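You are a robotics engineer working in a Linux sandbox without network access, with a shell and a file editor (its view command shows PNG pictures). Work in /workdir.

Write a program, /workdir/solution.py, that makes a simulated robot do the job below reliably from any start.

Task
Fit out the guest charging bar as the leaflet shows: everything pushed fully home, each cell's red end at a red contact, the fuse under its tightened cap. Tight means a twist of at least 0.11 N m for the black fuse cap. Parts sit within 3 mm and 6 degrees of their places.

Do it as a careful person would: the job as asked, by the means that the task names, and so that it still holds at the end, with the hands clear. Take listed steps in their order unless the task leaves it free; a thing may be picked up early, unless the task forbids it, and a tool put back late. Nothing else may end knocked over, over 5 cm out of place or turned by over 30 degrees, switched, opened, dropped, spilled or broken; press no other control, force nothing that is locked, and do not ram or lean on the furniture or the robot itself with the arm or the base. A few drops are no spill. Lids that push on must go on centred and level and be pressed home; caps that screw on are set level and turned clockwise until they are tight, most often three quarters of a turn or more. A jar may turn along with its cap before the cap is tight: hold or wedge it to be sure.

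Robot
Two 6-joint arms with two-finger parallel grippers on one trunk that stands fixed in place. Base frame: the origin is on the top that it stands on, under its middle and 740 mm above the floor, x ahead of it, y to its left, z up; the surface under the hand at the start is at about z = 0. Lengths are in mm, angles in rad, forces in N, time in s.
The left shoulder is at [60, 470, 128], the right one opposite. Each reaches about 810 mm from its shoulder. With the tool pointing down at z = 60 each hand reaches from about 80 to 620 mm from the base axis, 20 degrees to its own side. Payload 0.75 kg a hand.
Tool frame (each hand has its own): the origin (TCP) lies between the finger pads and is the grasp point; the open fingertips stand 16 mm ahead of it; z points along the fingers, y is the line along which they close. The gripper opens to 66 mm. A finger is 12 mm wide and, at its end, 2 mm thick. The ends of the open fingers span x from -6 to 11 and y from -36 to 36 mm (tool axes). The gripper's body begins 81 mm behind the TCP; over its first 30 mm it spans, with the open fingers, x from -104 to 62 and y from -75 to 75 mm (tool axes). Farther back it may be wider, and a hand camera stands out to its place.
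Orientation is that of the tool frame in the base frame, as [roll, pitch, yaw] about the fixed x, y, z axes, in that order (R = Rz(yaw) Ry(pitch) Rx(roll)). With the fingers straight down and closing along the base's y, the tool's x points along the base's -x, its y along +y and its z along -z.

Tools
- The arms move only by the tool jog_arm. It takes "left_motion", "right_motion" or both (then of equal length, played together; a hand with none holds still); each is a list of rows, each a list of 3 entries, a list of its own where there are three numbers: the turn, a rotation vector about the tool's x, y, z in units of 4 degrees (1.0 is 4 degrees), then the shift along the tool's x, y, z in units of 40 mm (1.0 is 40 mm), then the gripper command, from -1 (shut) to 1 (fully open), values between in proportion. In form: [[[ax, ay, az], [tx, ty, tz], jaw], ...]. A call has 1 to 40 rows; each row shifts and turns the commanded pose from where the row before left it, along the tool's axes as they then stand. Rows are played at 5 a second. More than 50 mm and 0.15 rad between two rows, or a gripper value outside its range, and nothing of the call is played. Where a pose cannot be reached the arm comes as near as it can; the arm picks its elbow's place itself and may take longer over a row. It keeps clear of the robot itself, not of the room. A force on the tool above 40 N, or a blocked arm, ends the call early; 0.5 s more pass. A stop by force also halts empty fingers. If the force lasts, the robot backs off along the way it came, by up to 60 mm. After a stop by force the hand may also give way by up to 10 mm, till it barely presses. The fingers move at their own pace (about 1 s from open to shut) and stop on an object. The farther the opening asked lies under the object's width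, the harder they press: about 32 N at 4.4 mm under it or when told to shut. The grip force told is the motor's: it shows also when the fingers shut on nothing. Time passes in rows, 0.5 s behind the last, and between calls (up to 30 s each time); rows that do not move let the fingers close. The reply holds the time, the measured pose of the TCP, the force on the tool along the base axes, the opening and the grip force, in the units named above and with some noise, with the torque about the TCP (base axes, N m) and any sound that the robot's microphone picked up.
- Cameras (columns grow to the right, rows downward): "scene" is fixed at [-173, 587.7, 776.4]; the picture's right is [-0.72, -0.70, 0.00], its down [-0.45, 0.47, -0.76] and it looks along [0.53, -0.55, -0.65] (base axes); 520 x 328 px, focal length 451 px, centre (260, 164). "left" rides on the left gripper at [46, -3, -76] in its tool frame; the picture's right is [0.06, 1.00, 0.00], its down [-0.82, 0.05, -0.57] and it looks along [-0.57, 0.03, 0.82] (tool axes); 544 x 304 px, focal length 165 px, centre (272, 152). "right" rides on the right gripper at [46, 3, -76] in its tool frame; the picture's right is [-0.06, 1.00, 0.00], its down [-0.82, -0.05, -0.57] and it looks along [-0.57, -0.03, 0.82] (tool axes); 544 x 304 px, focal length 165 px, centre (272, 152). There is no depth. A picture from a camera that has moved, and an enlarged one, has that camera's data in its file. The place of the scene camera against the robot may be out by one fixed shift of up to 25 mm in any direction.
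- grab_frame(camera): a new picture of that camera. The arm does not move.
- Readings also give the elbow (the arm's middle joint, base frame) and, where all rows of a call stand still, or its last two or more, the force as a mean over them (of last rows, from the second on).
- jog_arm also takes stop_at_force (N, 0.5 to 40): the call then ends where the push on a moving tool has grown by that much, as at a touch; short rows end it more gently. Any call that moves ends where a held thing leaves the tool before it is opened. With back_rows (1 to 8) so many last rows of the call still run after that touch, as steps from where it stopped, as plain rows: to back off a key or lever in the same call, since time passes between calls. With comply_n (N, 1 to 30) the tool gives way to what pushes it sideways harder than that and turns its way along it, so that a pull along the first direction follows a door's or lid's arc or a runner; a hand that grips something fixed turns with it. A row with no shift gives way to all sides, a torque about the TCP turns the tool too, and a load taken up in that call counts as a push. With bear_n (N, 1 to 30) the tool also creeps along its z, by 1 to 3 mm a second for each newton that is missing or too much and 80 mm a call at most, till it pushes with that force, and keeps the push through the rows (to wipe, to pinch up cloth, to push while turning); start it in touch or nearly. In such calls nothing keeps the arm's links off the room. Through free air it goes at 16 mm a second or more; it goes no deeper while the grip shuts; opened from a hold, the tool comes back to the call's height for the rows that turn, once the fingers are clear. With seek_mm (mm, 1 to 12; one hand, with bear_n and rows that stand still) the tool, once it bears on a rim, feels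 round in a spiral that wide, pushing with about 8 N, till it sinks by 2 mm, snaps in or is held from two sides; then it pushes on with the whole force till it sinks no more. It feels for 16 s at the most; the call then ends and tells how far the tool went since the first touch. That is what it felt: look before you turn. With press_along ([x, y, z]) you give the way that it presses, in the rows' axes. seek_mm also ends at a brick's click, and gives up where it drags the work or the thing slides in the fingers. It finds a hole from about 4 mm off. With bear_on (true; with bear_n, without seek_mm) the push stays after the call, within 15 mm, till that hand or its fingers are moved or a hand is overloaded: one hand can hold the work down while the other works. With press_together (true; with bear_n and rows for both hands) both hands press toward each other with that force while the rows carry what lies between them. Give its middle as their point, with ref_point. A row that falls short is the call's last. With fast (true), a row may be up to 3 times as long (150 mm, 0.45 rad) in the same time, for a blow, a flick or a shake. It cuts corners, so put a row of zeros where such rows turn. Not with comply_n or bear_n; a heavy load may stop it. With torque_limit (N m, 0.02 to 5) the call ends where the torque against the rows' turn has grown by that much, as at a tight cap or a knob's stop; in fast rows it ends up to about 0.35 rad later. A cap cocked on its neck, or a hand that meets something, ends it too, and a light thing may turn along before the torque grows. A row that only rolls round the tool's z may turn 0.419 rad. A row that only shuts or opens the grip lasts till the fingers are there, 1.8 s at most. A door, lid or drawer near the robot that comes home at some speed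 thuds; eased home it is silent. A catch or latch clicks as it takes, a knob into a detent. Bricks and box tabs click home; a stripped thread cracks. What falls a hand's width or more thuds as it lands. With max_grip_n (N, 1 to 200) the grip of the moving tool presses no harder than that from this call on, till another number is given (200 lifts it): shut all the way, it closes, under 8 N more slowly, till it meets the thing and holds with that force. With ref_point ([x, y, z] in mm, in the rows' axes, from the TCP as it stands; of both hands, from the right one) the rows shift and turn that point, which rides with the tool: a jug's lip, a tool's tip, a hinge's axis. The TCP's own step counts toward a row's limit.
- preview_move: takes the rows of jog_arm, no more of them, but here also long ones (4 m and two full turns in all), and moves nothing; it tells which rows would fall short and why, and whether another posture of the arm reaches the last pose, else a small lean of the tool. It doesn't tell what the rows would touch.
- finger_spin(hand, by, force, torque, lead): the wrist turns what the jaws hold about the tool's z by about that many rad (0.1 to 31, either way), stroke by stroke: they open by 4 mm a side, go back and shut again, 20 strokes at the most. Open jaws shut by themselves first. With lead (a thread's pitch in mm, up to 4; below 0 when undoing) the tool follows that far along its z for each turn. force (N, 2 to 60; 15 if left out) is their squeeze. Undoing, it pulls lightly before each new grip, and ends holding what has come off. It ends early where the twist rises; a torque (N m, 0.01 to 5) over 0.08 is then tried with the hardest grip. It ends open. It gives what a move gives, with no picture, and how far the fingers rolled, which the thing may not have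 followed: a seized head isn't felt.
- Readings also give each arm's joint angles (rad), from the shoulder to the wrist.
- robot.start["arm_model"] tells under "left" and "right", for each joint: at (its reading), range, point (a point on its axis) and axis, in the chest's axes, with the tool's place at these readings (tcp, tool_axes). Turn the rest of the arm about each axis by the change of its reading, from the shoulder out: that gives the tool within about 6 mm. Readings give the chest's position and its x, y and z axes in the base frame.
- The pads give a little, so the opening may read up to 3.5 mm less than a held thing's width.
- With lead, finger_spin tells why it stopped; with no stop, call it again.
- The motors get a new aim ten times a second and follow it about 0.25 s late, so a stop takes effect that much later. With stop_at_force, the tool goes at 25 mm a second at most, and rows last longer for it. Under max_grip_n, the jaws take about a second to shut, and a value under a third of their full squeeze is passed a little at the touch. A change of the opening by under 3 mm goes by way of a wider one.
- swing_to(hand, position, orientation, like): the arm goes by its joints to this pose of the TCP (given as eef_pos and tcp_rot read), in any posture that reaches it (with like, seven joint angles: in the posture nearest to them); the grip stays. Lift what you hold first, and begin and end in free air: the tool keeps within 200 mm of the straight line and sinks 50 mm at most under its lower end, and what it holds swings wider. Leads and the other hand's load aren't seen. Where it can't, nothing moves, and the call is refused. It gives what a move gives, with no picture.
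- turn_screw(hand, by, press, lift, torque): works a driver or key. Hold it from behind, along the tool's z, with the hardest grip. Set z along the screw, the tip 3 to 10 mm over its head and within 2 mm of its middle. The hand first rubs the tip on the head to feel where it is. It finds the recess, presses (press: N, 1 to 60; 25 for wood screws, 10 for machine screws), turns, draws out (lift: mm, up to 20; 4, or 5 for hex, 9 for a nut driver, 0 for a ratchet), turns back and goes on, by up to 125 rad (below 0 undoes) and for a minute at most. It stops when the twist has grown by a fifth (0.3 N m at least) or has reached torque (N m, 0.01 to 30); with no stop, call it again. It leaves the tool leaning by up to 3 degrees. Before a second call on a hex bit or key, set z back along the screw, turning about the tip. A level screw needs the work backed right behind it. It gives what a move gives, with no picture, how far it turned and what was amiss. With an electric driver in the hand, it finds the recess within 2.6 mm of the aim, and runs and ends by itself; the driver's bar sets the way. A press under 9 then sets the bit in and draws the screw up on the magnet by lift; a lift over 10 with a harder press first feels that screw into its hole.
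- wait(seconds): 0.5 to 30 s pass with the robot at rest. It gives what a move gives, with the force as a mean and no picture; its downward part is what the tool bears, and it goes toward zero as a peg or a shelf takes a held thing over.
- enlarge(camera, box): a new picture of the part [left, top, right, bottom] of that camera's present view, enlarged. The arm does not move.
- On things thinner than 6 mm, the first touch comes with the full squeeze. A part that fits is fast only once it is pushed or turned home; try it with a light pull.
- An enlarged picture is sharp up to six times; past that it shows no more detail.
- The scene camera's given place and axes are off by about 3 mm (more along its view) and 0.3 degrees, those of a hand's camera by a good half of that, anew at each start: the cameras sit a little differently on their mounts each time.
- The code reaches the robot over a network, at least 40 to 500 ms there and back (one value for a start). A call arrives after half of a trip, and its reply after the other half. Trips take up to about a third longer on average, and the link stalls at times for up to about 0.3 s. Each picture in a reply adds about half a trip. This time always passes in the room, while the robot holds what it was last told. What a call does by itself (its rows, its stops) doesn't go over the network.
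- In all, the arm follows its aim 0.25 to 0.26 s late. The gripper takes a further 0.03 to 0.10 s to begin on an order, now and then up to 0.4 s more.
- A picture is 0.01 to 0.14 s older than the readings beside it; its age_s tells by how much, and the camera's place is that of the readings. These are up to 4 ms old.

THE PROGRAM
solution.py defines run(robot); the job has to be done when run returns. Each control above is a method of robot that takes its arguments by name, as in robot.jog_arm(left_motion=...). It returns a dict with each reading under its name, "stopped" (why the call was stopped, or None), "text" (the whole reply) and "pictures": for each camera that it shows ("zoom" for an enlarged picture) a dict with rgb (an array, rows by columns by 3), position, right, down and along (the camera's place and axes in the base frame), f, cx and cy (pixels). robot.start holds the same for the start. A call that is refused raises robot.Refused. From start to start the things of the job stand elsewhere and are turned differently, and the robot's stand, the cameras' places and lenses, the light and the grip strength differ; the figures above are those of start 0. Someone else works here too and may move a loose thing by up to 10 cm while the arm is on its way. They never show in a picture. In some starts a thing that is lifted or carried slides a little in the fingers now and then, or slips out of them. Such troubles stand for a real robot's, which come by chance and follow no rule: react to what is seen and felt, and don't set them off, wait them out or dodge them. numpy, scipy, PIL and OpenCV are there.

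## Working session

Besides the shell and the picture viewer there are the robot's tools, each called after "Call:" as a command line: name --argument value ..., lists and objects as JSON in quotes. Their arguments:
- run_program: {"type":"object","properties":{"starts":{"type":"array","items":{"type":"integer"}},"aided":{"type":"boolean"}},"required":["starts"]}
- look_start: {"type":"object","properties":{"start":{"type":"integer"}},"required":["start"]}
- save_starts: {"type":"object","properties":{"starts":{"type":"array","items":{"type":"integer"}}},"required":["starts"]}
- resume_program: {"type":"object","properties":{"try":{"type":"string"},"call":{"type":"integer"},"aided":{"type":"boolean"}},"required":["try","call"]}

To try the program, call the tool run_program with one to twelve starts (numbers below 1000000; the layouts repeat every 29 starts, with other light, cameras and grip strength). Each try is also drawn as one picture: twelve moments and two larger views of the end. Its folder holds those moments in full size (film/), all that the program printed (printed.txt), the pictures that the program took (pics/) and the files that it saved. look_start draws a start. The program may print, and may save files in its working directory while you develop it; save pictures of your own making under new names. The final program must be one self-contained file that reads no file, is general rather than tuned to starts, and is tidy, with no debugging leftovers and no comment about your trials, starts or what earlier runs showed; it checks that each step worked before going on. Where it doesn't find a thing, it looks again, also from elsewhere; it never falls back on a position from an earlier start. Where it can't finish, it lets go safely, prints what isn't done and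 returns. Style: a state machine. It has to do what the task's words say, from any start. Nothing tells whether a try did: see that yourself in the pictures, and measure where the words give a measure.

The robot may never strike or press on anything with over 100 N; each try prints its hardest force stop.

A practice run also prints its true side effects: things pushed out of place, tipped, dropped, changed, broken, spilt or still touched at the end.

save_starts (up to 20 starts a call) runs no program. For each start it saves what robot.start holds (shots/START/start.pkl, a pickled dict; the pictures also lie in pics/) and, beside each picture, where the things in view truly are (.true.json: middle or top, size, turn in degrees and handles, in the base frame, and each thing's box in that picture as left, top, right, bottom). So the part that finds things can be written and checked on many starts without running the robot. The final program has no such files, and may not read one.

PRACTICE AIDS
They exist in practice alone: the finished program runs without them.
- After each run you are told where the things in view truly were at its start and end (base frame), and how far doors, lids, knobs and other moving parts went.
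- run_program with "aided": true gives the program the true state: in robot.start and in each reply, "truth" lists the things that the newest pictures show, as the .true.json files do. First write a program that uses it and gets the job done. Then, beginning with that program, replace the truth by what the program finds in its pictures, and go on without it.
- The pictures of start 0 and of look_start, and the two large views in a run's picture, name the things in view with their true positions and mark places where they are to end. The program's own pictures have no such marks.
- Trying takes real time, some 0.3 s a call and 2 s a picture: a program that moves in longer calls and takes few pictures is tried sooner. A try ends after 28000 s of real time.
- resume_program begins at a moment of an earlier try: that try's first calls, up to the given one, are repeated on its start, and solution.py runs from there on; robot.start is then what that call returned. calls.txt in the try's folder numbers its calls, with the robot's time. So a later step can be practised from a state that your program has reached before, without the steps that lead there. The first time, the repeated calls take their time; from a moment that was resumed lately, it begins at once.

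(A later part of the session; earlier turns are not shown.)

```bash
cd /workdir/dev; cat src/00*.py src/10_geom.py src/20_shape.py src/25_things.py
```

```text
"""Fits out the guest charging bar as its leaflet shows.

Things are located by fitting their shapes to the edges in the hand cameras' pictures.
The fixed bar is the landmark on which the arms' readings are calibrated. A state machine
then finds, picks, inserts, presses and checks each part in the leaflet's order.
Lengths are in mm, angles in rad, and poses are 4 x 4 matrices.
"""
import functools
import itertools
from dataclasses import dataclass, field

import cv2
import numpy as np
from scipy.spatial import ConvexHull
from scipy.spatial.transform import Rotation

cv2.setNumThreads(1)

DEG = np.pi / 180
EX, EY, EZ = np.eye(3)


# ---------------------------------------------------------------- geometry

def norm(v):
    return np.linalg.norm(v, axis=-1)


def unit(v):
    v = np.asarray(v, float)
    return v / np.maximum(norm(v), 1e-9)[..., None]


def turn(rotvec):
    return cv2.Rodrigues(np.array(rotvec, float))[0]


def rotvec_of(matrix):
    return Rotation.from_matrix(matrix[:3, :3]).as_rotvec()


def pose(place=(0, 0, 0), axes=None):
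    result = np.eye(4)
    result[:3, 3] = place
    if axes is not None:
        result[:3, :3] = axes
    return result


def spin(angle):
    return pose(axes=turn(EZ * angle))


def inv(frame):
    return pose(-frame[:3, :3].T @ frame[:3, 3], frame[:3, :3].T)


def apply(frame, points):
    return np.asarray(points, float) @ frame[:3, :3].T + frame[:3, 3]


def shifted(frame, by):
    return pose(frame[:3, 3] + by, frame[:3, :3])


def nudged(frame, step):
    """The frame moved by [shift, turn], both along the outer axes and about its own origin."""
    return pose(frame[:3, 3] + step[:3], turn(step[3:6]) @ frame[:3, :3])


def gap(frame, base):
    """The step for which nudged(base, step) is frame."""
    return np.r_[frame[:3, 3] - base[:3, 3], rotvec_of(frame[:3, :3] @ base[:3, :3].T)]


def axes_from(z, y):
    z = unit(z)
    x = unit(np.cross(y, z))
    return np.column_stack([x, np.cross(z, x), z])


def lean_of(frame):
    return float(np.arccos(np.clip(frame[2, 2], -1, 1)))


def ramp(value, zero, one):
    return np.clip((value - zero) / (one - zero), 0, 1)


def sphere_points(count):
    k = np.arange(count) + 0.5
    z, around = 1 - 2 * k / count, k * np.pi * (3 - 5 ** 0.5)
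    return np.column_stack([np.sqrt(1 - z * z) * np.cos(around), np.sqrt(1 - z * z) * np.sin(around), z])


# ---------------------------------------------------------------- shapes

STEP, DARK_INSIDE, LIGHT_INSIDE, DARK_LINE, LIGHT_LINE = range(5)
COLOURS = ("any", "white", "grey", "black", "red", "green", "yellow", "teal", "blue", "purple", "wood")
BOUNDING_WAYS = unit([w for w in itertools.product((-2.4, -1, 0, 1, 2.4), repeat=3)
                      if max(np.abs(w)) > 1 and (0 in w or min(np.abs(w)) > 1)])


@dataclass
class Solid:
    """A convex piece of a thing."""
    points: np.ndarray
    colour: str = "any"
    weight: float = 1.0
    kind: int = STEP

    def planes(self):
        if len(self.points) <= 20:
            return np.unique(ConvexHull(self.points).equations.round(6), axis=0)
        return np.column_stack([BOUNDING_WAYS, -(self.points @ BOUNDING_WAYS.T).max(0)])


@dataclass
class Mark:
    """A closed line on a thing, anticlockwise from outside, seen where all its faces are."""
    points: np.ndarray
    faces: tuple
    kind: int = STEP
    weight: float = 1.0


@dataclass
class Outline:
    """Samples of the edges that a camera sees of a shape."""
    points: np.ndarray
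    tangents: np.ndarray
    owners: np.ndarray

    def only(self, keep):
        return Outline(self.points[keep], self.tangents[keep], self.owners[keep])


class Shape:
    def __init__(self, solids, marks=()):
        self.solids, self.marks = list(solids), list(marks)
        pieces = self.solids + self.marks
        self.kinds = np.array([piece.kind for piece in pieces])
        self.weights = np.array([piece.weight for piece in pieces])
        self.colours = np.array([COLOURS.index(s.colour) for s in self.solids] + [0] * len(self.marks))
        self.points = np.vstack([solid.points for solid in self.solids])
        self.low, self.high = self.points.min(0), self.points.max(0)
        self.centre = (self.low + self.high) / 2
        self.radius = norm(self.points - self.centre).max()
        planes = [solid.planes() for solid in self.solids]
        self.firsts = np.cumsum([0] + [len(p) for p in planes[:-1]])
        self.planes = np.vstack(planes).astype(np.float32)

    def distance(self, points):
        """About how far each point lies outside the shape; negative inside."""
        sides = np.asarray(points, np.float32) @ self.planes[:, :3].T + self.planes[:, 3]
        return np.maximum.reduceat(sides, self.firsts, axis=1).min(1)

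    def hides(self, eye, points, owners=None, swell=-0.15):
        """Which points the shape hides from the eye; a point's own solid does not count."""
        if not len(points):
            return np.zeros(0, bool)
        start = (self.planes[:, :3] @ eye + self.planes[:, 3] - swell).astype(np.float32)
        slope = (points - eye).astype(np.float32) @ self.planes[:, :3].T
        slope[slope == 0] = 1e-9
        cut = -start / slope
        enter = np.maximum.reduceat(np.where(slope < 0, cut, np.float32(0)), self.firsts, axis=1)
        leave = np.minimum.reduceat(np.where(slope > 0, cut, np.float32(1)), self.firsts, axis=1)
        through = np.maximum(enter, 0) < np.minimum(leave, 1)
        if owners is not None:
            own = np.flatnonzero(owners < len(self.solids))
            through[own, owners[own]] = False
        return through.any(1)

    def segments(self, eye):
        """The silhouettes of the solids and the marks that face the eye, as (from, to, owner)."""
        for k, solid in enumerate(self.solids):
            if solid.weight > 0:
                rays = solid.points - eye
                ahead = unit(rays.mean(0))
                seen = rays @ axes_from(ahead, EX if abs(ahead[0]) < 0.8 else EY)
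                flat = (seen[:, :2] / np.maximum(seen[:, 2:], 1)).astype(np.float32)
                ring = solid.points[cv2.convexHull(flat, clockwise=True, returnPoints=False)[:, 0]]
                yield ring, np.roll(ring, -1, 0), np.full(len(ring), k)
        for k, mark in enumerate(self.marks, len(self.solids)):
            rays = unit(eye - mark.points)
            seen = np.all([(rays * face).sum(1) > 0.2 for face in mark.faces], axis=0)
            yield mark.points[seen], np.roll(mark.points, -1, 0)[seen], np.full(seen.sum(), k)

    def outline(self, eye, spacing):
        starts, ends, owners = (np.concatenate(column) for column in zip(*self.segments(eye)))
        spans = ends - starts
        lengths = norm(np.cross(spans, unit(starts - eye))) + 1e-9
        total = np.cumsum(lengths)
        along = np.arange(spacing / 2, total[-1], spacing)
        k = np.searchsorted(total, along)
        points = ends[k] - spans[k] * ((total[k] - along) / lengths[k])[:, None]
        return Outline(points, unit(spans[k]), owners[k]).only(~self.hides(eye, points, owners[k]))


def box(xs, ys, zs, rounding=0.0):
    """Corner points of a box; a number in place of a range is a size about zero."""
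    ranges = np.array([(-r / 2, r / 2) if np.isscalar(r) else sorted(r) for r in (xs, ys, zs)], float)
    signs = np.array(list(itertools.product((-1, 1), repeat=3)))
    corners = ranges.mean(1) + signs * ((ranges[:, 1] - ranges[:, 0]) / 2 - rounding)
    if not rounding:
        return corners
    octant = unit([w for w in itertools.product(range(5), repeat=3) if sum(w) == 4])
    return (corners[:, None] + rounding * signs[:, None] * octant).reshape(-1, 3)


def circle(radius, z, x=0.0, y=0.0, count=40):
    around = np.arange(count) * 2 * np.pi / count
    return np.column_stack([x + radius * np.cos(around), y + radius * np.sin(around), np.full(count, z)])


def lathe(profile, x=0.0, y=0.0, count=40):
    return np.vstack([circle(radius, z, x, y, count) for radius, z in profile])


def rectangle(length, width, z, x=0.0, y=0.0):
    return np.array([[x + a * length / 2, y + b * width / 2, z] for a, b in ((-1, -1), (1, -1), (1, 1), (-1, 1))])


def rim(radius, z, up=1, weight=1.0, axes=np.eye(3)):
    """The near half of a cylinder's edge."""
    return Mark(circle(radius, z) @ axes.T, (axes @ EZ * up, circle(1, 0) @ axes.T), STEP, weight)


# ---------------------------------------------------------------- the things
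# A part's frame has its origin where it is seated, z up and x along the line of its pins.

PLATE_TOP, PITCH, HOLDER_Y, HOLDER_TOP = 40.0, 88.0, -240.0, 47.2
BLOCK_TOP = 24.0
ALONG_X, ALONG_Y = turn(EY * 90 * DEG), turn(EX * 90 * DEG)

FINGER = Shape([
    Solid(np.vstack([rectangle(11.5, 2, 16, 2.75, 1), [[20, 4.5, -38], [20, 19, -38]], rectangle(45, 16.5, -55, -2.5, 14.75)])),
    Solid(np.array([[x, y, z] for y in (4.5, 23)
                    for x, z in ((19, -39), (27, -44), (31, -53), (24, -62), (24, -81), (-25, -81), (-25, -55))]))])
FINGER_MIRRORED = Shape([Solid(solid.points * (1, -1, 1)) for solid in FINGER.solids])


def fingers(tool, opening):
    """The two fingers as (shape, pose)."""
    return [(FINGER, tool @ pose(EY * opening / 2)), (FINGER_MIRRORED, tool @ pose(-EY * opening / 2))]


def bar_shape():
    """The bar, from the table under its middle socket, with y away from the fuse holder."""
    sockets = PITCH * np.arange(-2, 3)
    solids = [Solid(box(83.6, (y - 41.65, y + 41.65), (PLATE_TOP - 3.6, PLATE_TOP), 1.8), "white", 1.0, LIGHT_INSIDE)
              for y in sockets]
    solids += [Solid(box(90, (-277, 222), (0, PLATE_TOP - 4)), weight=0),
               Solid(lathe([(7.3, PLATE_TOP - 4), (7.3, HOLDER_TOP - 0.1)], y=HOLDER_Y), weight=0),
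               Solid(box(24, (-299, 244), (0, 7)), weight=0), Solid(box((45, 75), (-266, -246), (0, 22)), weight=0)]
    marks = [Mark(circle(24.66, PLATE_TOP, y=y, count=72), (EZ,), DARK_LINE, 1.5) for y in sockets]
    marks += [Mark(circle(2.65, PLATE_TOP, y=y + pin), (EZ,), DARK_INSIDE, 2.0) for y in sockets for pin in (-9.5, 9.5)]
    return Shape(solids, marks + [Mark(circle(7.55, HOLDER_TOP, y=HOLDER_Y), (EZ,), LIGHT_INSIDE, 2.0)])


def round_pins():
    return [Solid(lathe([(2, 0), (2, -17), (1.4, -18.5), (0.3, -19)], x=x, count=12), weight=0.5) for x in (-9.5, 9.5)]


def usb_plug():
    return [Solid(box(12, 4.5, (-9, 0)))]


def usb_charger_shape(colour):
    port = Mark(rectangle(14.1, 6.4, 40), (EZ,), LIGHT_LINE, 2.0) if colour == "black" \
        else Mark(rectangle(13.3, 5.7, 40), (EZ,), DARK_INSIDE, 2.0)
    return Shape([Solid(box(38, 26, (0, 40), 4), colour)] + round_pins(), [port])


def adaptor_shape():
    slots = [Mark(rectangle(3.4, 8.5, 28, x=x), (EZ,), LIGHT_LINE, 1.5) for x in (-6.35, 6.35)]
    return Shape([Solid(box(38, 36, (0, 28), 4), "red")] + round_pins(), slots)


def flat_pin_shape():
    pins = [Solid(box((x - 0.75, x + 0.75), 6.3, (-16, 0)), weight=0.5) for x in (-6.35, 6.35)]
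    return Shape([Solid(box(28, 28, (0, 30), 4), "blue")] + pins, [Mark(rectangle(12.2, 5, 30), (EZ,), DARK_INSIDE, 2.0)])


def blank_shape():
    return Shape([Solid(lathe([(18, 0), (18, 2.5)]), "green"), Solid(box(26, 5, (0.5, 19), 2), "green")] + round_pins(),
                 [rim(18, 2.5, weight=0.4)])


def cell_charger_shape():
    solids = [Solid(box(62, 50, (0, 24), 3.2), "grey")] + round_pins()
    for y in (-12.5, 12.5):
        solids += [Solid(box((26.3, 29.1), (y - 6, y + 6), (24, 37.6)), "red", 1.5),
                   Solid(box((-29.1, -26.3), (y - 6, y + 6), (24, 37.6)), weight=0.5)]
        for xs in ((14.3, 20.2), (-20.2, -14.3)):
            solids += [Solid(box(xs, (y + near, y + far), (24, top)), "black", 0.7, DARK_INSIDE)
                       for near, far, top in ((7.65, 10.1, 33), (-10.1, -7.65, 33), (-10.1, 10.1, 26))]
    return Shape(solids)


def night_light_shape():
    bulb = lathe([(7, 20), (12.6, 27.6), (14, 36), (9.8, 45.7), (3.9, 49.6), (0.2, 50)])
    return Shape([Solid(bulb, "yellow"), Solid(box(20, 12, (0, 20), 2), "white")] + usb_plug())


def fan_shape():
    marks = [rim(21, 6 * side, side, 0.5, ALONG_Y) for side in (-1, 1)]
    marks += [Mark(circle(18.8, 6 * side) @ ALONG_Y.T, (ALONG_Y @ EZ * side,), STEP, 0.4) for side in (-1, 1)]
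    for mark in marks:
        mark.points = mark.points + 49.2 * EZ
    head = lathe([(21, -6), (21, 6)]) @ ALONG_Y.T + 49.2 * EZ
    return Shape([Solid(head, "teal"), Solid(box(20, 12, (0, 29.7), 2), "teal")] + usb_plug(), marks)


def cell_shape():
    """A cell from its middle, with z toward the red end."""
    return Shape([Solid(lathe([(6.8, -25.25), (7.2, -24.8), (7.2, 14.2)]), "purple"),
                  Solid(lathe([(7.2, 14.2), (7.2, 23.6), (6.8, 24.05)]), "red"), Solid(lathe([(3.1, 24), (3.1, 25.25)]), weight=0)],
                 [Mark(circle(4.9, -25.25), (-EZ,)), Mark(circle(3.1, 25.25), (EZ,))])


def cap_shape():
    return Shape([Solid(lathe([(11.85, 0), (11.85, 22)]), "black"), Solid(lathe([(11.5, 22), (11, 26)]), "black")],
                 [rim(11, 26, weight=0.5)])


def fuse_shape():
    bands = [Mark(circle(3.15, z), (circle(1, 0),)) for z in (6.3, 25.7)]
    return Shape([Solid(lathe([(3.1, 0), (3.1, 32)]))], [rim(3.1, 32, weight=0.5), rim(3.1, 0, -1, 0.5)] + bands)


BAR = bar_shape()
BLOCK = Shape([Solid(box(136, 450, (3, BLOCK_TOP)), "wood"), Solid(box(136, 450, (0, 3)), weight=0)])
cat: 'src/00*.py': No such file or directory
```

```bash
cd /workdir/dev; cat src/30_vision.py src/32_search.py
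```

```text
# ---------------------------------------------------------------- seeing

HUES = {"red": (358, 12), "green": (128, 24), "yellow": (47, 9), "teal": (180, 16),
        "blue": (218, 17), "purple": (262, 22), "wood": (25, 12)}


def likeness(colour, rgb):
    """How well white-balanced pixels, 1 being a socket's white, go with a named colour: 0 to 1."""
    if colour == "any":
        return np.ones(rgb.shape[:-1], np.float32)
    hue, saturation, value = np.moveaxis(cv2.cvtColor(np.maximum(rgb, 1e-3), cv2.COLOR_RGB2HSV), -1, 0)
    saturation = saturation * value / (value + 0.03)
    if colour in HUES:
        middle, width = HUES[colour]
        off = np.abs((hue - middle + 180) % 360 - 180)
        least = 0.22 if colour == "wood" else 0.3
        return ramp(off, width * 1.4, width * 0.8) * ramp(saturation, least, least + 0.15)
    if colour == "black":
        return ramp(value, 0.48, 0.32) * ramp(saturation, 0.5, 0.35)
    return ramp(value, 0.13, 0.25) * ramp(saturation, 0.38, 0.25)


class View:
    """A picture with the pose of its camera, whose x, y, z are right, down and along."""

    def __init__(self, picture, camera, white, covers=()):
        self.picture, self.rgb, self.f = picture, picture["rgb"], float(picture["f"])
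        self.centre = np.array([picture["cx"], picture["cy"]], float) - 0.5
        self.size = np.array(self.rgb.shape[1::-1])
        self.camera, self.white, self.covers = camera, np.float32(white), list(covers)
        self.blurred = {}

    def image(self, level=0):
        if level not in self.blurred:
            self.blurred[level] = cv2.GaussianBlur(self.rgb / self.white, (0, 0), 0.6 * 2 ** level)
        return self.blurred[level]

    def project(self, points):
        local = apply(inv(self.camera), points)
        depth = np.maximum(local[..., 2], 1.0)
        return self.f * local[..., :2] / depth[..., None] + self.centre, depth

    def rays(self, pixels):
        flat = (np.asarray(pixels, float) - self.centre) / self.f
        return flat @ self.camera[:3, :2].T + self.camera[:3, 2]

    def on_level(self, pixels, z):
        rays = self.rays(pixels)
        return self.camera[:3, 3] + rays * ((z - self.camera[2, 3]) / np.minimum(rays[..., 2:], -1e-3))

    def shows(self, points, others=(), border=3):
        """Which points are in the picture, hidden neither by the fingers nor by the other things."""
        pixels, depth = self.project(points)
        seen = np.all((pixels > border) & (pixels < self.size - 1 - border), axis=1) & (depth > 20)
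        eye = self.camera[:3, 3]
        rays = unit(points - eye)
        for shape, frame in [(s, self.camera @ f) for s, f in self.covers] + list(others):
            near = seen & (norm(np.cross(apply(frame, shape.centre) - eye, rays)) < shape.radius + 2)
            if near.any():
                back = inv(frame)
                seen[near] = ~shape.hides(apply(back, eye), apply(back, points[near] - 3 * rays[near]), swell=0.7)
        return seen

    def sample(self, pixels, level=0):
        pixels = pixels.astype(np.float32)
        return cv2.remap(self.image(level), pixels[..., 0], pixels[..., 1], cv2.INTER_LINEAR,
                         borderMode=cv2.BORDER_REPLICATE)


def contrast(change, level):
    """The size of a colour change against the local brightness; hue counts more than shade."""
    shade = change.mean(-1)
    return np.sqrt(shade ** 2 + 1.5 * ((change - shade[..., None]) ** 2).sum(-1)) / (level + 0.12)


class Scan:
    """How much each place across a shape's expected edges looks like such an edge in one view."""
    HALF = 12

    def __init__(self, view, shape, frame, reach, others=()):
        eye = apply(inv(frame), view.camera[:3, 3])
        pixel = norm(np.clip(eye, shape.low, shape.high) - eye) / view.f
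        self.spacing = max(3.5 * pixel, 0.35 * reach, min(shape.radius / 45, 1.6))
        line = shape.outline(eye, self.spacing)
        line = line.only(view.shows(apply(frame, line.points), others))
        self.line, self.count = line, len(line.points)
        if not self.count:
            return
        points = apply(frame, line.points)
        self.pixels, depth = view.project(points)
        along = unit(view.project(points + 0.1 * line.tangents @ frame[:3, :3].T)[0] - self.pixels)
        self.normals = np.column_stack([-along[:, 1], along[:, 0]])
        self.pixel = float(np.median(depth)) / view.f
        level = int(np.clip(np.ceil(np.log2(reach / self.pixel / (self.HALF - 2))), 0, 3))
        self.step = 2 ** level
        self.reach = max(reach / self.pixel, 2.0)
        slant = (self.normals * (self.pixels - view.centre)).sum(1) / view.f
        pull = np.column_stack([self.normals, -slant]) @ view.camera[:3, :3].T * (view.f / depth)[:, None]
        self.jacobian = np.hstack([pull, np.cross(points - frame[:3, 3], pull)])
        self.weights = shape.weights[line.owners]
        self.find_peaks(view, level, along, shape.kinds[line.owners], shape.colours[line.owners])

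    def find_peaks(self, view, level, along, kinds, colours):
        offsets = np.arange(-self.HALF - 3, self.HALF + 4) * self.step
        across = self.pixels[:, None] + offsets[:, None] * self.normals[:, None]
        before, middle, after = (view.sample(across + k * 1.3 * self.step * along[:, None], level) for k in (-1, 0, 1))
        profile = (before + middle + after) / 3
        shade = profile.mean(-1)
        light = shade[:, self.HALF - 2:self.HALF + 9].mean(1, keepdims=True)
        change = profile[:, 3:-1] - profile[:, 1:-3]
        strength = contrast(change, light)
        strength[kinds == DARK_INSIDE] *= change[kinds == DARK_INSIDE].mean(-1) > 0
        strength[kinds == LIGHT_INSIDE] *= change[kinds == LIGHT_INSIDE].mean(-1) < 0
        pale = profile[..., 1:].mean(-1)
        ridge = (pale[:, 2:-2] - (pale[:, :-4] + pale[:, 4:]) / 2) / (light + 0.12)
        strength[kinds == DARK_LINE] = 2 * np.maximum(-ridge[kinds == DARK_LINE], 0)
        strength[kinds == LIGHT_LINE] = np.maximum(ridge[kinds == LIGHT_LINE], 0)
        left, here, right = strength[:, :-2], strength[:, 1:-1], strength[:, 2:]
        askew = contrast((after - before)[:, 3:-3], light) / 1.3
        self.merit = here ** 2 / (here ** 2 + 0.06 ** 2 + 4 * askew ** 2) * ((here >= left) & (here > right))
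        self.merit *= 0.6 + 0.4 * here / (cv2.dilate(here, np.ones((1, 9), np.uint8)) + 1e-6)
        for colour in np.unique(colours[colours > 0]):
            rows = colours == colour
            inside = likeness(COLOURS[colour], profile[rows])
            self.merit[rows] *= 0.15 + 0.85 * np.maximum(inside[:, :-6], inside[:, 1:-5])
        bend = np.minimum(left - 2 * here + right, -1e-6)
        self.places = offsets[3:-3] + self.step * np.clip((left - right) / (2 * bend), -0.5, 0.5)

    def match(self, expected, spread):
        """For each sample the offset of the best edge near the expected one, and its merit."""
        merit = self.merit * np.exp(-0.5 * ((self.places - expected[:, None]) / spread) ** 2)
        best = merit.argmax(1)
        rows = np.arange(self.count)
        return self.places[rows, best], merit[rows, best]


@dataclass
class Fit:
    frame: np.ndarray
    support: float = 0.0
    length: float = 0.0
    information: np.ndarray = field(default_factory=lambda: np.zeros((6, 6)))


def stiffness(shift, angle, axes=np.eye(3)):
    """The information of a pose known to these spreads along and about the given axes."""
    spreads = np.r_[np.broadcast_to(shift, 3), np.broadcast_to(angle, 3)]
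    both = np.kron(np.eye(2), axes)
    return both @ np.diag(1 / spreads ** 2) @ both.T


def fit_shape(views, shape, frame, reaches, prior=None, others=(), slack=0.0):
    """Move a shape until its edges lie on the pictures' edges, searching as far as each reach in turn.

    The prior is (pose, information). All views but the last may be off by about the slack."""
    anchor, hold = prior if prior is not None else (frame, stiffness(100.0, 3.0))
    size = 6 + 3 * (len(views) - 1)
    result = Fit(frame)
    for reach in reaches:
        scans = [(k, Scan(view, shape, frame, reach, others)) for k, view in enumerate(views)]
        scans = [(k, scan) for k, scan in scans if scan.count > 5]
        if not scans:
            return Fit(frame)
        step = np.zeros(size)
        for narrowing in (0.6, 0.45, 0.3, 0.3):
            seen, pull = np.zeros((size, size)), np.zeros(size)
            found = length = 0.0
            for k, scan in scans:
                rows = np.zeros((scan.count, size))
                rows[:, :6] = scan.jacobian
                if k < len(views) - 1:
                    rows[:, 6 + 3 * k:9 + 3 * k] = scan.jacobian[:, :3]
                spread = max(scan.reach * narrowing, 0.9)
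                offset, merit = scan.match(rows @ step, spread)
                weights = merit * scan.weights / (1.5 * spread) ** 2
                seen += rows.T @ (rows * weights[:, None])
                pull += rows.T @ (offset * weights)
                found += (merit * scan.weights).sum() * scan.spacing
                length += scan.weights.sum() * scan.spacing
            system = seen + np.diag(np.r_[np.zeros(6), np.full(size - 6, 1 / max(slack, 1e-3) ** 2)])
            system[:6, :6] += hold + stiffness(3 * reach, 3 * reach / shape.radius)
            pull[:6] += hold @ gap(anchor, frame)
            step = np.linalg.solve(system, pull)
        frame = nudged(frame, step)
        result = Fit(frame, found / length, length, seen[:6, :6])
    return result


class Templates:
    """A shape's outlines from all around, for finding it in any attitude."""
    SAMPLES, ROLLS, WAYS = 64, 30, 16

    def __init__(self, shape, folds):
        self.shape = shape
        if folds == 0:
            sides = np.array([[0, np.sin(a), np.cos(a)] for a in np.linspace(0.05, np.pi - 0.05, 17)])
        else:
            sides = sphere_points(220)
            sides = sides[sides[:, 1] >= 0] if folds == 2 else sides
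        rolls = np.array([turn(EZ * 2 * np.pi * k / self.ROLLS) for k in range(self.ROLLS)])
        lines = [shape.outline(shape.centre + 220 * side, 0.5) for side in sides]
        self.lengths = np.array([shape.weights[line.owners].sum() / 2 for line in lines])
        lines = [line.only(np.linspace(0, len(line.points) - 1, self.SAMPLES).astype(int)) for line in lines]
        self.points = np.float32([line.points - shape.centre for line in lines])
        self.tangents = np.float32([line.tangents for line in lines])
        self.owners = np.array([line.owners for line in lines])
        facing = np.array([axes_from(-side, EX).T for side in sides])
        self.turns = np.float32(rolls[None] @ facing[:, None]).reshape(-1, 3, 3)
        self.sides = np.repeat(np.arange(len(sides)), self.ROLLS)

    def responses(self, view, places, scale):
        """For each colour of the shape and each way that an edge may face, a map of how it fits."""
        level = int(np.clip(round(np.log2(scale * view.f / norm(places[0, 0] - view.camera[:3, 3]))), 0, 3))
        patch = view.sample(view.project(places)[0], level)
        coarse = places[1::3, 1::3]
        seen = view.shows(coarse.reshape(-1, 3)).reshape(coarse.shape[:2]).astype(np.uint8)
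        seen = cv2.erode(cv2.resize(seen, patch.shape[:2], interpolation=cv2.INTER_NEAREST), np.ones((5, 5))) > 0
        light = cv2.blur(patch.mean(-1), (5, 5))
        dx, dy = (cv2.Sobel(patch, -1, a, 1 - a) / 4 for a in (1, 0))
        colours = np.unique(self.shape.colours)
        likes = [cv2.blur(likeness(COLOURS[c], patch), (3, 3)) for c in colours]
        maps = np.zeros((len(colours), self.WAYS) + seen.shape, np.uint8)
        for way in range(self.WAYS):
            c, s = np.float32([np.cos(2 * np.pi * way / self.WAYS), np.sin(2 * np.pi * way / self.WAYS)])
            across, along = contrast(c * dx + s * dy, light) ** 2, contrast(c * dy - s * dx, light) ** 2
            edge = across / (across + 0.09 ** 2 + 4 * along)
            for k, like in enumerate(likes):
                out = (round(2 * float(s)), round(2 * float(c)))
                value = edge * (0.15 + 0.85 * np.roll(like, out, (0, 1)))
                if COLOURS[colours[k]] in HUES:
                    value *= 1 - 0.5 * np.roll(like, (-out[0], -out[1]), (0, 1))
                value = cv2.dilate(np.where(seen, value, 0.25).astype(np.float32), np.ones((3, 3)))
                maps[k, way] = 127 * (cv2.blur(value, (3, 3)) + cv2.dilate(value, np.ones((3, 3))))
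        return maps, np.searchsorted(colours, self.shape.colours)

    def search(self, view, middle, radius, count, allowed=None):
        """The poses, with their centre within about radius of middle, that match the view best."""
        shape, eye = self.shape, view.camera[:3, 3]
        distance, axes = norm(middle - eye), axes_from(middle - eye, view.camera[:3, 1])
        scale = shape.radius / 32
        steps = int(np.ceil(radius / scale / 2))
        half = 2 * steps + 42
        grid = np.arange(-half, half + 1) * scale
        maps, colour_of = self.responses(view, middle + grid[:, None] * axes[:, 0] + grid[:, None, None] * axes[:, 1], scale)
        windows = np.lib.stride_tricks.sliding_window_view(maps, (4 * steps + 1,) * 2, (2, 3))[..., ::2, ::2]
        tried = np.arange(len(self.turns)) if allowed is None else np.flatnonzero(allowed(axes @ self.turns))
        scores, places = np.zeros(len(tried)), np.zeros(len(tried), int)
        batch = max(1, 60000 // (2 * steps + 1) ** 2)
        for first in range(0, len(tried), batch):
            some = slice(first, first + batch)
            turns, sides = self.turns[tried[some]].transpose(0, 2, 1), self.sides[tried[some]]
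            points, tangents, owners = self.points[sides] @ turns, self.tangents[sides] @ turns, self.owners[sides]
            cells = np.clip(np.rint(points[..., :2] / (1 + points[..., 2:] / distance) / scale).astype(int) + 42, 0, 84)
            ways = np.rint(np.arctan2(tangents[..., 0], -tangents[..., 1]) * self.WAYS / (2 * np.pi)).astype(int)
            values = windows[colour_of[owners], ways % self.WAYS, cells[..., 1], cells[..., 0]]
            weights = np.float32(shape.weights[owners])[:, None]
            means = (weights @ values.reshape(len(sides), self.SAMPLES, -1).astype(np.float32))[:, 0] / weights.sum(2)
            scores[some], places[some] = (means.max(1) / 254 - 0.25) * self.lengths[sides] ** 0.5, means.argmax(1)
        found = []
        for k in np.argsort(-scores)[:12 * count]:
            attitude = axes @ self.turns[tried[k]]
            if all(np.trace(attitude.T @ other[:3, :3]) < 1 + 2 * np.cos(22 * DEG) for other in found):
                row, column = np.array(divmod(places[k], 2 * steps + 1)) - steps
                centre = middle + 2 * scale * (column * axes[:, 0] + row * axes[:, 1])
                attitude = axes_from(attitude[:, 2], attitude[:, 1])
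                found.append(pose(centre - attitude @ shape.centre, attitude))
        return found[:count]
```

```bash
cd /workdir/dev; cat src/40_arm.py src/50_calib.py src/60_scene.py
```

```text
# ---------------------------------------------------------------- the arms
# Joint angles are waist, shoulder, elbow, forearm roll, wrist and hand roll, signed alike on both sides.

UPPER_ARM, FOREARM, HAND = np.array([59.55, 0, 300.0]), 300.0, 199.65
JOINT_AXES = (EZ, EY, EY, EZ, EY, EZ)
LINKS = (0 * EZ, 0 * EZ, UPPER_ARM, FOREARM * EZ, 0 * EZ, 0 * EZ)
LOWEST = np.array([-2.9, -1.6, 0.4, -2.9, 0.3, -2.9])
HIGHEST = np.array([2.9, 1.17, 2.75, 2.9, 2.12, 2.9])
FRICTION = np.array([0.14, 0.45, 0.33, 0.14, 0.18, 0.14]) * DEG
FRICTION_BY_REACH = np.array([0, 0.0011, 0, 0, 0, 0]) * DEG
SPRINGS = np.array([43, 265, 227, 78, 37, 10.4]) * 1000
DOWN = np.diag([-1.0, 1.0, -1.0])
OPEN = 66.0


def joint_frames(shoulder, joints):
    frames = [pose(shoulder)]
    for angle, axis, link in zip(joints, JOINT_AXES, LINKS):
        frames.append(frames[-1] @ pose(link, turn(axis * angle)))
    return frames[1:]


def forward(shoulder, joints):
    return joint_frames(shoulder, joints)[-1] @ pose(HAND * EZ)


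def jacobian(shoulder, joints):
    frames = joint_frames(shoulder, joints)
    axes = np.array([frame[:3, :3] @ axis for frame, axis in zip(frames, JOINT_AXES)])
    levers = apply(frames[-1], HAND * EZ) - np.array([frame[:3, 3] for frame in frames])
    return np.hstack([np.cross(axes, levers), axes]).T


def inverse(shoulder, tools):
    """The joint angles for one pose or many; out of reach the elbow is straight, which is past LOWEST."""
    wrist = tools[..., :3, 3] - HAND * tools[..., :3, 2] - shoulder
    upper, crank, span = norm(UPPER_ARM), np.arctan2(UPPER_ARM[0], UPPER_ARM[2]), norm(wrist)
    bend = np.arccos(np.clip((span ** 2 - upper ** 2 - FOREARM ** 2) / (2 * upper * FOREARM), -1, 1))
    waist = np.arctan2(wrist[..., 1], wrist[..., 0])
    lean = np.arctan2(norm(wrist[..., :2]), wrist[..., 2]) - np.arctan2(FOREARM * np.sin(bend), upper + FOREARM * np.cos(bend))
    rest = Rotation.from_euler("ZY", np.stack([waist, lean + bend], -1)).inv().as_matrix() @ tools[..., :3, :3]
    return np.stack([waist, lean - crank, bend + crank, np.arctan2(rest[..., 1, 2], rest[..., 0, 2]),
                     np.arccos(np.clip(rest[..., 2, 2], -1, 1)), np.arctan2(rest[..., 2, 1], -rest[..., 2, 0])], -1)


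def leeway(joints):
    """How far the joints stay from their limits; negative for a pose out of reach."""
    return np.minimum(joints - LOWEST, HIGHEST - joints).min(-1)


def camera_of(picture):
    return pose(picture["position"], axes_from(picture["along"], picture["down"]))


class Arm:
    """One arm. Poses are true poses of the tool, except those called read or commanded."""

    def __init__(self, robot, side):
        self.robot, self.side, self.sign = robot, side, 1 if side == "left" else -1
        start = self.reply = robot.start
        self.shoulder = np.add(start["chest position"], start["arm_model"][side]["point"][1])
        self.read = self.commanded = self.read_pose()
        self.lens = start["pictures"][side]
        self.mount = self.told_mount = inv(self.read) @ camera_of(self.lens)
        self.offsets, self.stand, self.sag = np.zeros(6), np.zeros(3), np.zeros(6)
        self.white = np.array([215.0, 205.0, 180.0])
        self.jaw = 1.0

    def read_pose(self):
        turned = Rotation.from_euler("xyz", self.reply[self.side + "_tcp_rot"])
        return pose(self.reply[self.side + "_eef_pos"], turned.as_matrix())

    @property
    def joints(self):
        return inverse(self.shoulder, self.read)

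    @property
    def tool(self):
        return self.tool_at(self.joints)

    @property
    def opening(self):
        return self.reply[self.side + "_gripper_width"]

    def tool_at(self, joints):
        return forward(self.shoulder + self.stand, joints + self.offsets)

    def joints_for(self, tools):
        return inverse(self.shoulder + self.stand, tools) - self.offsets

    def call(self, control, **arguments):
        self.reply = getattr(self.robot, control)(**arguments)
        self.read = self.read_pose()
        return self.reply

    def forget_command(self):
        self.commanded, self.sag = self.read, np.zeros(6)

    def play(self, commands, **options):
        """Command these poses in turn. Returns why the robot stopped early, if it did."""
        rows = []
        for command in commands:
            start, whole = self.commanded, gap(command, self.commanded)
            count = int(max(norm(whole[:3]) / 48, norm(whole[3:]) / 0.145)) + 1
            for k in range(count):
                step = inv(self.commanded) @ nudged(start, whole * (k + 1) / count)
                rows.append([(rotvec_of(step) / (4 * DEG)).round(5).tolist(), (step[:3, 3] / 40).round(5).tolist(), self.jaw])
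                self.commanded = self.commanded @ step
            self.commanded = command
        for first in range(0, len(rows), 40):
            stopped = self.call("jog_arm", **{self.side + "_motion": rows[first:first + 40]}, **options)["stopped"]
            if stopped:
                self.forget_command()
                return stopped
        return None

    def swing(self, route, pace=36.0):
        """Go through these joint angles in free air."""
        joints, commands = inverse(self.shoulder, self.commanded), []
        for goal in np.array(route) + self.sag:
            trial = [forward(self.shoulder, q) for q in np.linspace(joints, goal, 9)]
            steps = np.array([gap(b, a) for a, b in zip(trial, trial[1:])])
            count = int(8 * max(norm(steps[:, :3]).max() / pace, norm(steps[:, 3:]).max() / 0.135)) + 1
            commands += [forward(self.shoulder, q) for q in np.linspace(joints, goal, count + 1)[1:]]
            joints = goal
        stopped = self.play(commands + commands[-1:])
        if np.abs(self.joints - joints).max() > 3.5 * DEG:
            self.forget_command()
        return stopped

    def glide(self, goal, pace=8.0, push=None, rest=1, **options):
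        """Go straight to a pose, each joint's command leading by what its friction takes up.

        A push (force, point) is built up on the way by bending the joints' springs."""
        start, whole = self.tool, gap(goal, self.tool)
        count = int(max(norm(whole[:3]), 300 * norm(whole[3:])) / pace) + 2
        shares = np.sin(np.linspace(0, np.pi / 2, count + 1))
        path = self.joints_for(np.array([nudged(start, whole * share) for share in shares]))
        friction = FRICTION + FRICTION_BY_REACH * norm(goal[:2, 3] - self.shoulder[:2])
        ways = np.clip(np.diff(path, axis=0) / np.diff(shares)[:, None] / (0.05 * DEG), -1, 1)
        commands = path[1:] + self.sag + ways * friction
        if push is not None:
            force, point = push
            wrench = np.r_[force, np.cross(point - goal[:3, 3], force)]
            commands += shares[1:, None] * (wrench @ jacobian(self.shoulder, path[-1] + self.offsets)) / SPRINGS
        commands = [forward(self.shoulder, joints) for joints in commands]
        stopped = self.play(commands + commands[-1:] * rest, **options)
        if push is None and not stopped:
            gain = np.where(np.abs(path[-1] - path[0]) > 0.6 * DEG, 0.8, 0.4)
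            self.sag += np.clip(gain * (path[-1] - self.joints), -DEG, DEG)
        return stopped

    def miss(self, goal, point):
        """By how much a point that rides with the tool, given where it is at the goal, falls short of that."""
        return point - apply(self.tool @ inv(goal), point)

    def settle(self, goal, point, tolerance, tries=4):
        """Glide to a pose till a point that rides with the tool is there within the tolerance, sideways."""
        for _ in range(tries):
            if self.glide(goal):
                return False
            if norm(self.miss(goal, point) * (1, 1, 0.4)) < tolerance:
                return True
        return False

    def set_jaw(self, opening, **options):
        self.jaw = float(np.clip(2 * opening / OPEN - 1, -1, 1))
        return self.play([self.commanded] * 2, **options)

    def view_from(self, tool, opening=None, picture=None):
        covers = fingers(inv(self.mount), self.opening if opening is None else opening)
        return View(picture or self.lens, tool @ self.mount, self.white, covers)

    def photograph(self, points):
        """An enlarged picture that takes in these points, as far as the camera sees them."""
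        whole = self.view_from(self.tool)
        pixels = np.clip(whole.project(points)[0], 0, whole.size)
        half = whole.size / 2 * np.clip((np.ptp(pixels, axis=0) / whole.size).max(), 1 / 6, 1)
        middle = np.clip((pixels.min(0) + pixels.max(0)) / 2, half, whole.size - half)
        frame = np.rint(np.r_[middle - half, middle + half]).astype(int).tolist()
        picture = self.robot.enlarge(camera=self.side, box=frame)["pictures"]["zoom"]
        self.read = camera_of(picture) @ inv(self.told_mount)
        return self.view_from(self.tool, picture=picture)


# ---------------------------------------------------------------- calibration on the bar

def fit_fingertips(view, tool, opening):
    """The tool's pose as its two fingertips show it against something light."""
    tip = FINGER.solids[0].points + EY * opening / 2
    tips = Shape([Solid(tip * (1, side, 1), kind=DARK_INSIDE) for side in (1, -1)])
    return fit_shape([View(view.picture, view.camera, view.white)], tips, tool, (5, 3, 2, 1.2, 0.7), (tool, stiffness(3, 0.003)))


def find_bar(view):
    """The bar in a view whose camera may be off by some degrees, from its row of white squares."""
    shade = view.image().mean(-1)
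    bright = shade > 0.62 * cv2.dilate(shade, np.ones((9, 9)))
    squares = []
    for contour in cv2.findContours(cv2.erode(bright.astype(np.uint8), np.ones((2, 2))), cv2.RETR_LIST,
                                    cv2.CHAIN_APPROX_SIMPLE)[0]:
        flat = view.on_level(contour[:, 0], PLATE_TOP)[:, :2].astype(np.float32)
        middle, sides, _ = cv2.minAreaRect(flat)
        if 60 < min(sides) and max(sides) < 115 and cv2.contourArea(flat) > 0.8 * sides[0] * sides[1]:
            squares.append(np.r_[middle, 0])
    fits = []
    pairs = [(a, b) for a, b in itertools.permutations(squares, 2) if 65 < norm(b - a) < 115]
    for a, b in sorted(pairs, key=lambda pair: norm((pair[0] + pair[1]) / 2 - view.camera[:3, 3]))[:2]:
        for index in (-1.5, -0.5, 0.5, 1.5):
            guess = pose((a + b) / 2 - index * PITCH * unit(b - a), axes_from(EZ, b - a))
            fits.append(fit_shape([view], BAR, guess, (16, 12, 9, 6, 4, 2.5, 1.5)))
    fits = [fit for fit in fits if fit.support > 0.5 and fit.length > 900 and lean_of(fit.frame) < 20 * DEG]
    return max(fits, key=lambda fit: (fit.support - 0.5) * fit.length, default=None)


@dataclass
class Sighting:
    """The bar as a hand's camera saw it at some reading of the joints."""
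    arm: Arm
    joints: np.ndarray
    camera: np.ndarray
    weight: np.ndarray

    @staticmethod
    def of(arm, view, fit):
        lever = np.eye(6)
        lever[:3, 3:] = np.cross(view.camera[:3, 3] - fit.frame[:3, 3], np.eye(3))
        doubt = 6 * lever @ np.linalg.inv(fit.information + stiffness(100.0, 1.0)) @ lever.T
        doubt += np.linalg.inv(stiffness(0.6, 0.2 * DEG))
        return Sighting(arm, arm.joints, inv(fit.frame) @ view.camera, np.linalg.cholesky(np.linalg.inv(doubt)).T)


def calibrate(arms, sightings, bar, bar_doubt):
    """Set each arm's joint offsets and stand so that all sightings agree. Returns the bar's pose."""
    spreads = np.r_[np.tile(np.r_[np.array([1, 1, 1, 4, 4, 4]) * DEG, 1.5, 1.5, 1.5], 2), bar_doubt, bar_doubt, bar_doubt / 300]
    state = np.r_[np.concatenate([np.r_[arm.offsets, arm.stand] for arm in arms]), 0, 0, 0]
    for count in range(6):
        placed = nudged(bar, np.r_[state[18:20], 0, 0, 0, state[20]])
        system, pull = np.diag(1 / spreads ** 2), -state / spreads ** 2
        for sighting in sightings:
            arm = sighting.arm
            k = 9 * arms.index(arm)
            joints, shoulder = sighting.joints + state[k:k + 6], arm.shoulder + state[k + 6:k + 9]
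            tool = forward(shoulder, joints)
            camera, seen = tool @ arm.mount, placed @ sighting.camera
            rows = np.zeros((6, 21))
            rows[:, k:k + 6] = jacobian(shoulder, joints)
            rows[:3, k:k + 6] += np.cross(rows[3:, k:k + 6].T, camera[:3, 3] - tool[:3, 3]).T
            rows[:3, k + 6:k + 9] = np.eye(3)
            rows[:2, 18:20] = -np.eye(2)
            rows[:, 20] = -np.r_[np.cross(EZ, seen[:3, 3] - placed[:3, 3]), EZ]
            rows, miss = sighting.weight @ rows, sighting.weight @ gap(seen, camera)
            trust = 1.0 if count < 2 else 1 / (1 + miss @ miss / 25)
            system += trust * rows.T @ rows
            pull += trust * rows.T @ miss
        state += np.linalg.solve(system, pull)
    for k, arm in enumerate(arms):
        arm.offsets, arm.stand, arm.local = state[9 * k:9 * k + 6], state[9 * k + 6:9 * k + 9], np.eye(4)
    return nudged(bar, np.r_[state[18:20], 0, 0, 0, state[20]])



# ---------------------------------------------------------------- the parts and their grips

PAD_X = 2.75
TILTS = np.arange(-150, 151, 10) * DEG


@dataclass
class Grip:
    """The tool's pose in a part's frame, the width between the fingers, and how little it is liked."""
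    tool: np.ndarray
    width: float
    cost: float


def grips_across(bearings, width, heights, beyond=6.0, cost=0.0, tilts=TILTS, pad=PAD_X):
    """Grips that close level on a part's axis, with the fingertips reaching somewhat beyond it."""
    grips = []
    for bearing, side, tilt, height in itertools.product(bearings, (1, -1), tilts, heights):
        across = turn(EZ * bearing * DEG) @ EX * side
        axes = axes_from(turn(across * tilt) @ -EZ, across)
        grips.append(Grip(pose(height * EZ, axes) @ pose((-pad, 0, beyond - 16)), width, cost + 0.2 * heights.index(height)))
    return grips


@dataclass(eq=False)
class Part:
    """A part, its seat on its host or on the bar, and what is known of it so far.

    Folds tells how often it looks alike in a turn about its z, 0 being always. It meets its seat
    at the height entry above it, and is pushed home with the force push."""
    name: str
    shape: Shape
    folds: int
    grips: list
    seat: np.ndarray
    entry: float
    push: float
    host: "Part" = None
    frame: np.ndarray = None
    seated: bool = False

    def alike(self, frame):
        count = self.folds or 24
        return [frame @ spin(2 * np.pi * k / count) for k in range(count)]


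def leaflet_parts():
    """The parts in the order of the leaflet."""
    def socket(number):
        return pose((0, (3 - number) * PITCH, PLATE_TOP)) @ spin(90 * DEG)

    def box_grips(length, width, heights):
        return grips_across([0], length, heights) + grips_across([90], width, heights, cost=0.3)

    around = range(0, 180, 15)
    fuse = Part("fuse", fuse_shape(), 0, grips_across(around, 6.3, [27], 3.5), pose((0, HOLDER_Y, 20)), 27, 5)
    cap = Part("fuse cap", cap_shape(), 0, grips_across(around, 24, [16], pad=0), pose((0, HOLDER_Y, 38)), 10, 5)
    blank = Part("green blanking plug", blank_shape(), 2,
                 grips_across([90], 5, [12]) + grips_across([0], 26, [12], cost=0.3), socket(5), 19, 25)
    silver = Part("silver battery charger", cell_charger_shape(), 1, grips_across([90], 50, [13]), socket(4), 19, 25)
    cell_grips = grips_across(around, 14.1, [0], 4, tilts=np.array([-110, -100, -90, -80, -70, 70, 80, 90, 100, 110]) * DEG)
    cells = [Part("purple cell", cell_shape(), 0, cell_grips, pose((0, y, 33), ALONG_X), 10, 20, silver) for y in (-12.5, 12.5)]
    red = Part("red travel adaptor", adaptor_shape(), 2, box_grips(38, 36, [15, 19]), socket(3), 19, 25)
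    black, white = (Part(colour + " USB charger", usb_charger_shape(colour), 2, box_grips(38, 26, [25, 30]), socket(number), 19, 25)
                    for colour, number in (("black", 2), ("white", 1)))
    blue = Part("blue flat-pin charger", flat_pin_shape(), 2, box_grips(28, 28, [16, 21]), pose(28 * EZ), 16, 25, red)
    fan = Part("teal mini fan", fan_shape(), 2, grips_across([90], 12, [46]) + grips_across([0], 42, [46], cost=0.3),
               pose(40 * EZ), 12, 18, black)
    light = Part("yellow night light", night_light_shape(), 2, grips_across(range(0, 180, 30), 28, [32]), pose(40 * EZ), 12, 18, white)
    return [fuse, cap, blank, silver, *cells, red, black, white, blue, fan, light]


# ---------------------------------------------------------------- the room

def edge_points(corners, spacing):
    """Points along a closed polygon."""
    return np.vstack([np.linspace(a, b, int(norm(b - a) / spacing) + 2)[:-1] for a, b in zip(corners, np.roll(corners, -1, 0))])


def finger_points():
    sections = [(16, -3, 8.5, 0, 2), (-38, -20, 20, 4.5, 19), (-55, -25, 31, 4.5, 23), (-81, -25, 25, 4.5, 23)]
    rings = []
    for z in (16, 12, 7, 1, -6, -14, -23, -33, -44, -55, -68):
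        low, high, inner, outer = (np.interp(-z, [-s[0] for s in sections], [s[k] for s in sections]) for k in range(1, 5))
        rings.append(edge_points(rectangle(high - low, outer - inner, z, (low + high) / 2, (inner + outer) / 2), 8 - z / 8))
    return np.vstack(rings)


def body_points():
    half = [(62, 25), (32, 75), (-35, 75), (-104, 28)]
    outline = np.array([(x, y, 0.0) for x, y in half + [(x, -y) for x, y in half[::-1]]])
    rings = [edge_points(outline * size, 14) - 80 * EZ for size in (0.2, 0.4, 0.6, 0.8, 1)]
    rings += [edge_points(outline, 18) - z * EZ for z in (100, 125)]
    return np.vstack(rings + [circle(12, -72, 46, count=6), lathe([(55, -155), (45, -190), (40, -230)], count=10)])


FINGER_POINTS, BODY_POINTS = finger_points(), body_points()
LEAFLET = Shape([Solid(np.array([(x, y, z) for y in (-210, 210) for x, z in ((-97, 0), (0, 265), (97, 0))], float))])
TRUNK = Shape([Solid(lathe([(50, 0), (50, 600)], count=8))])


def finger_pair(opening):
    one = FINGER_POINTS + EY * opening / 2
    return np.vstack([one, one * (1, -1, 1)])


def clearance(points, things, enough=25.0):
    """The least distance of the points from the table and the things, up to enough."""
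    least = min(points[:, 2].min(), enough)
    low, high = points.min(0), points.max(0)
    for shape, frame in things:
        middle = apply(frame, shape.centre)
        if norm(np.clip(middle, low, high) - middle) < shape.radius + least:
            local = (points - frame[:3, 3]) @ frame[:3, :3]
            near = np.maximum(shape.low - local, local - shape.high).max(1) < least
            if near.any():
                least = min(least, float(shape.distance(local[near]).min()))
    return least


class Scene:
    """Where everything is believed to be."""

    def __init__(self):
        self.bar = self.block = None
        self.leaflets = []
        self.parts = leaflet_parts()

    def things(self, *without):
        """All but some parts or shapes, as (shape, pose)."""
        fixed = [(BAR, self.bar), (BLOCK, self.block), (TRUNK, np.eye(4))] + [(LEAFLET, frame) for frame in self.leaflets]
        loose = [(part.shape, part.frame) for part in self.parts if part not in without]
        return [(shape, frame) for shape, frame in fixed + loose if frame is not None and shape not in without]

    def base_of(self, part):
        """What the part is seated on, as (shape, pose)."""
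        return (BAR, self.bar) if part.host is None else (part.host.shape, part.host.frame)

    def seat_of(self, part):
        return self.base_of(part)[1] @ part.seat


# ---------------------------------------------------------------- planning

def route_to(arm, goal, things, load=None):
    """Joint angles that lead to a pose clear of the things, or None. The load is points in the tool's frame."""
    points = np.vstack([finger_pair(arm.opening)[::2], BODY_POINTS] + ([] if load is None else [load]))
    ends = arm.joints, arm.joints_for(goal)
    places = [arm.tool_at(joints)[:3, 3] for joints in ends]
    rooms = [clearance(apply(arm.tool_at(joints), points), things) for joints in ends]

    def raised(joints, height):
        tool = shifted(arm.tool_at(joints), height * EZ)
        inward = unit((arm.shoulder - apply(tool, -HAND * EZ)) * (1, 1, 0))
        trials = arm.joints_for(np.array([shifted(tool, inward * pull) for pull in range(0, 300, 10)]))
        return np.clip(trials[np.argmax(trials[:, 2] > min(joints[2], 0.6) - 0.01)], LOWEST, HIGHEST)

    @functools.cache
    def clear(first, second):
        a, b = (raised(ends[end], height) if height else ends[end] for end, height in (first, second))
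        for joints in np.linspace(a, b, int(np.abs(b - a) @ (500, 400, 250, 150, 150, 80) / 25) + 2)[1:]:
            tool = arm.tool_at(joints)
            needed = min([20.0] + [room - 2 + 0.1 * norm(tool[:3, 3] - place) for room, place in zip(rooms, places)])
            if clearance(apply(tool, points), things) < needed:
                return False
        return True

    for up, down in sorted(itertools.product((0, 50, 110, 180, 250), repeat=2), key=sum):
        stops = list(dict.fromkeys([(0, 0), (0, up), (1, down), (1, 0)]))
        if all(clear(first, second) for first, second in zip(stops, stops[1:])):
            return [raised(ends[end], height) if height else ends[end] for end, height in stops[1:]]
    return None
```

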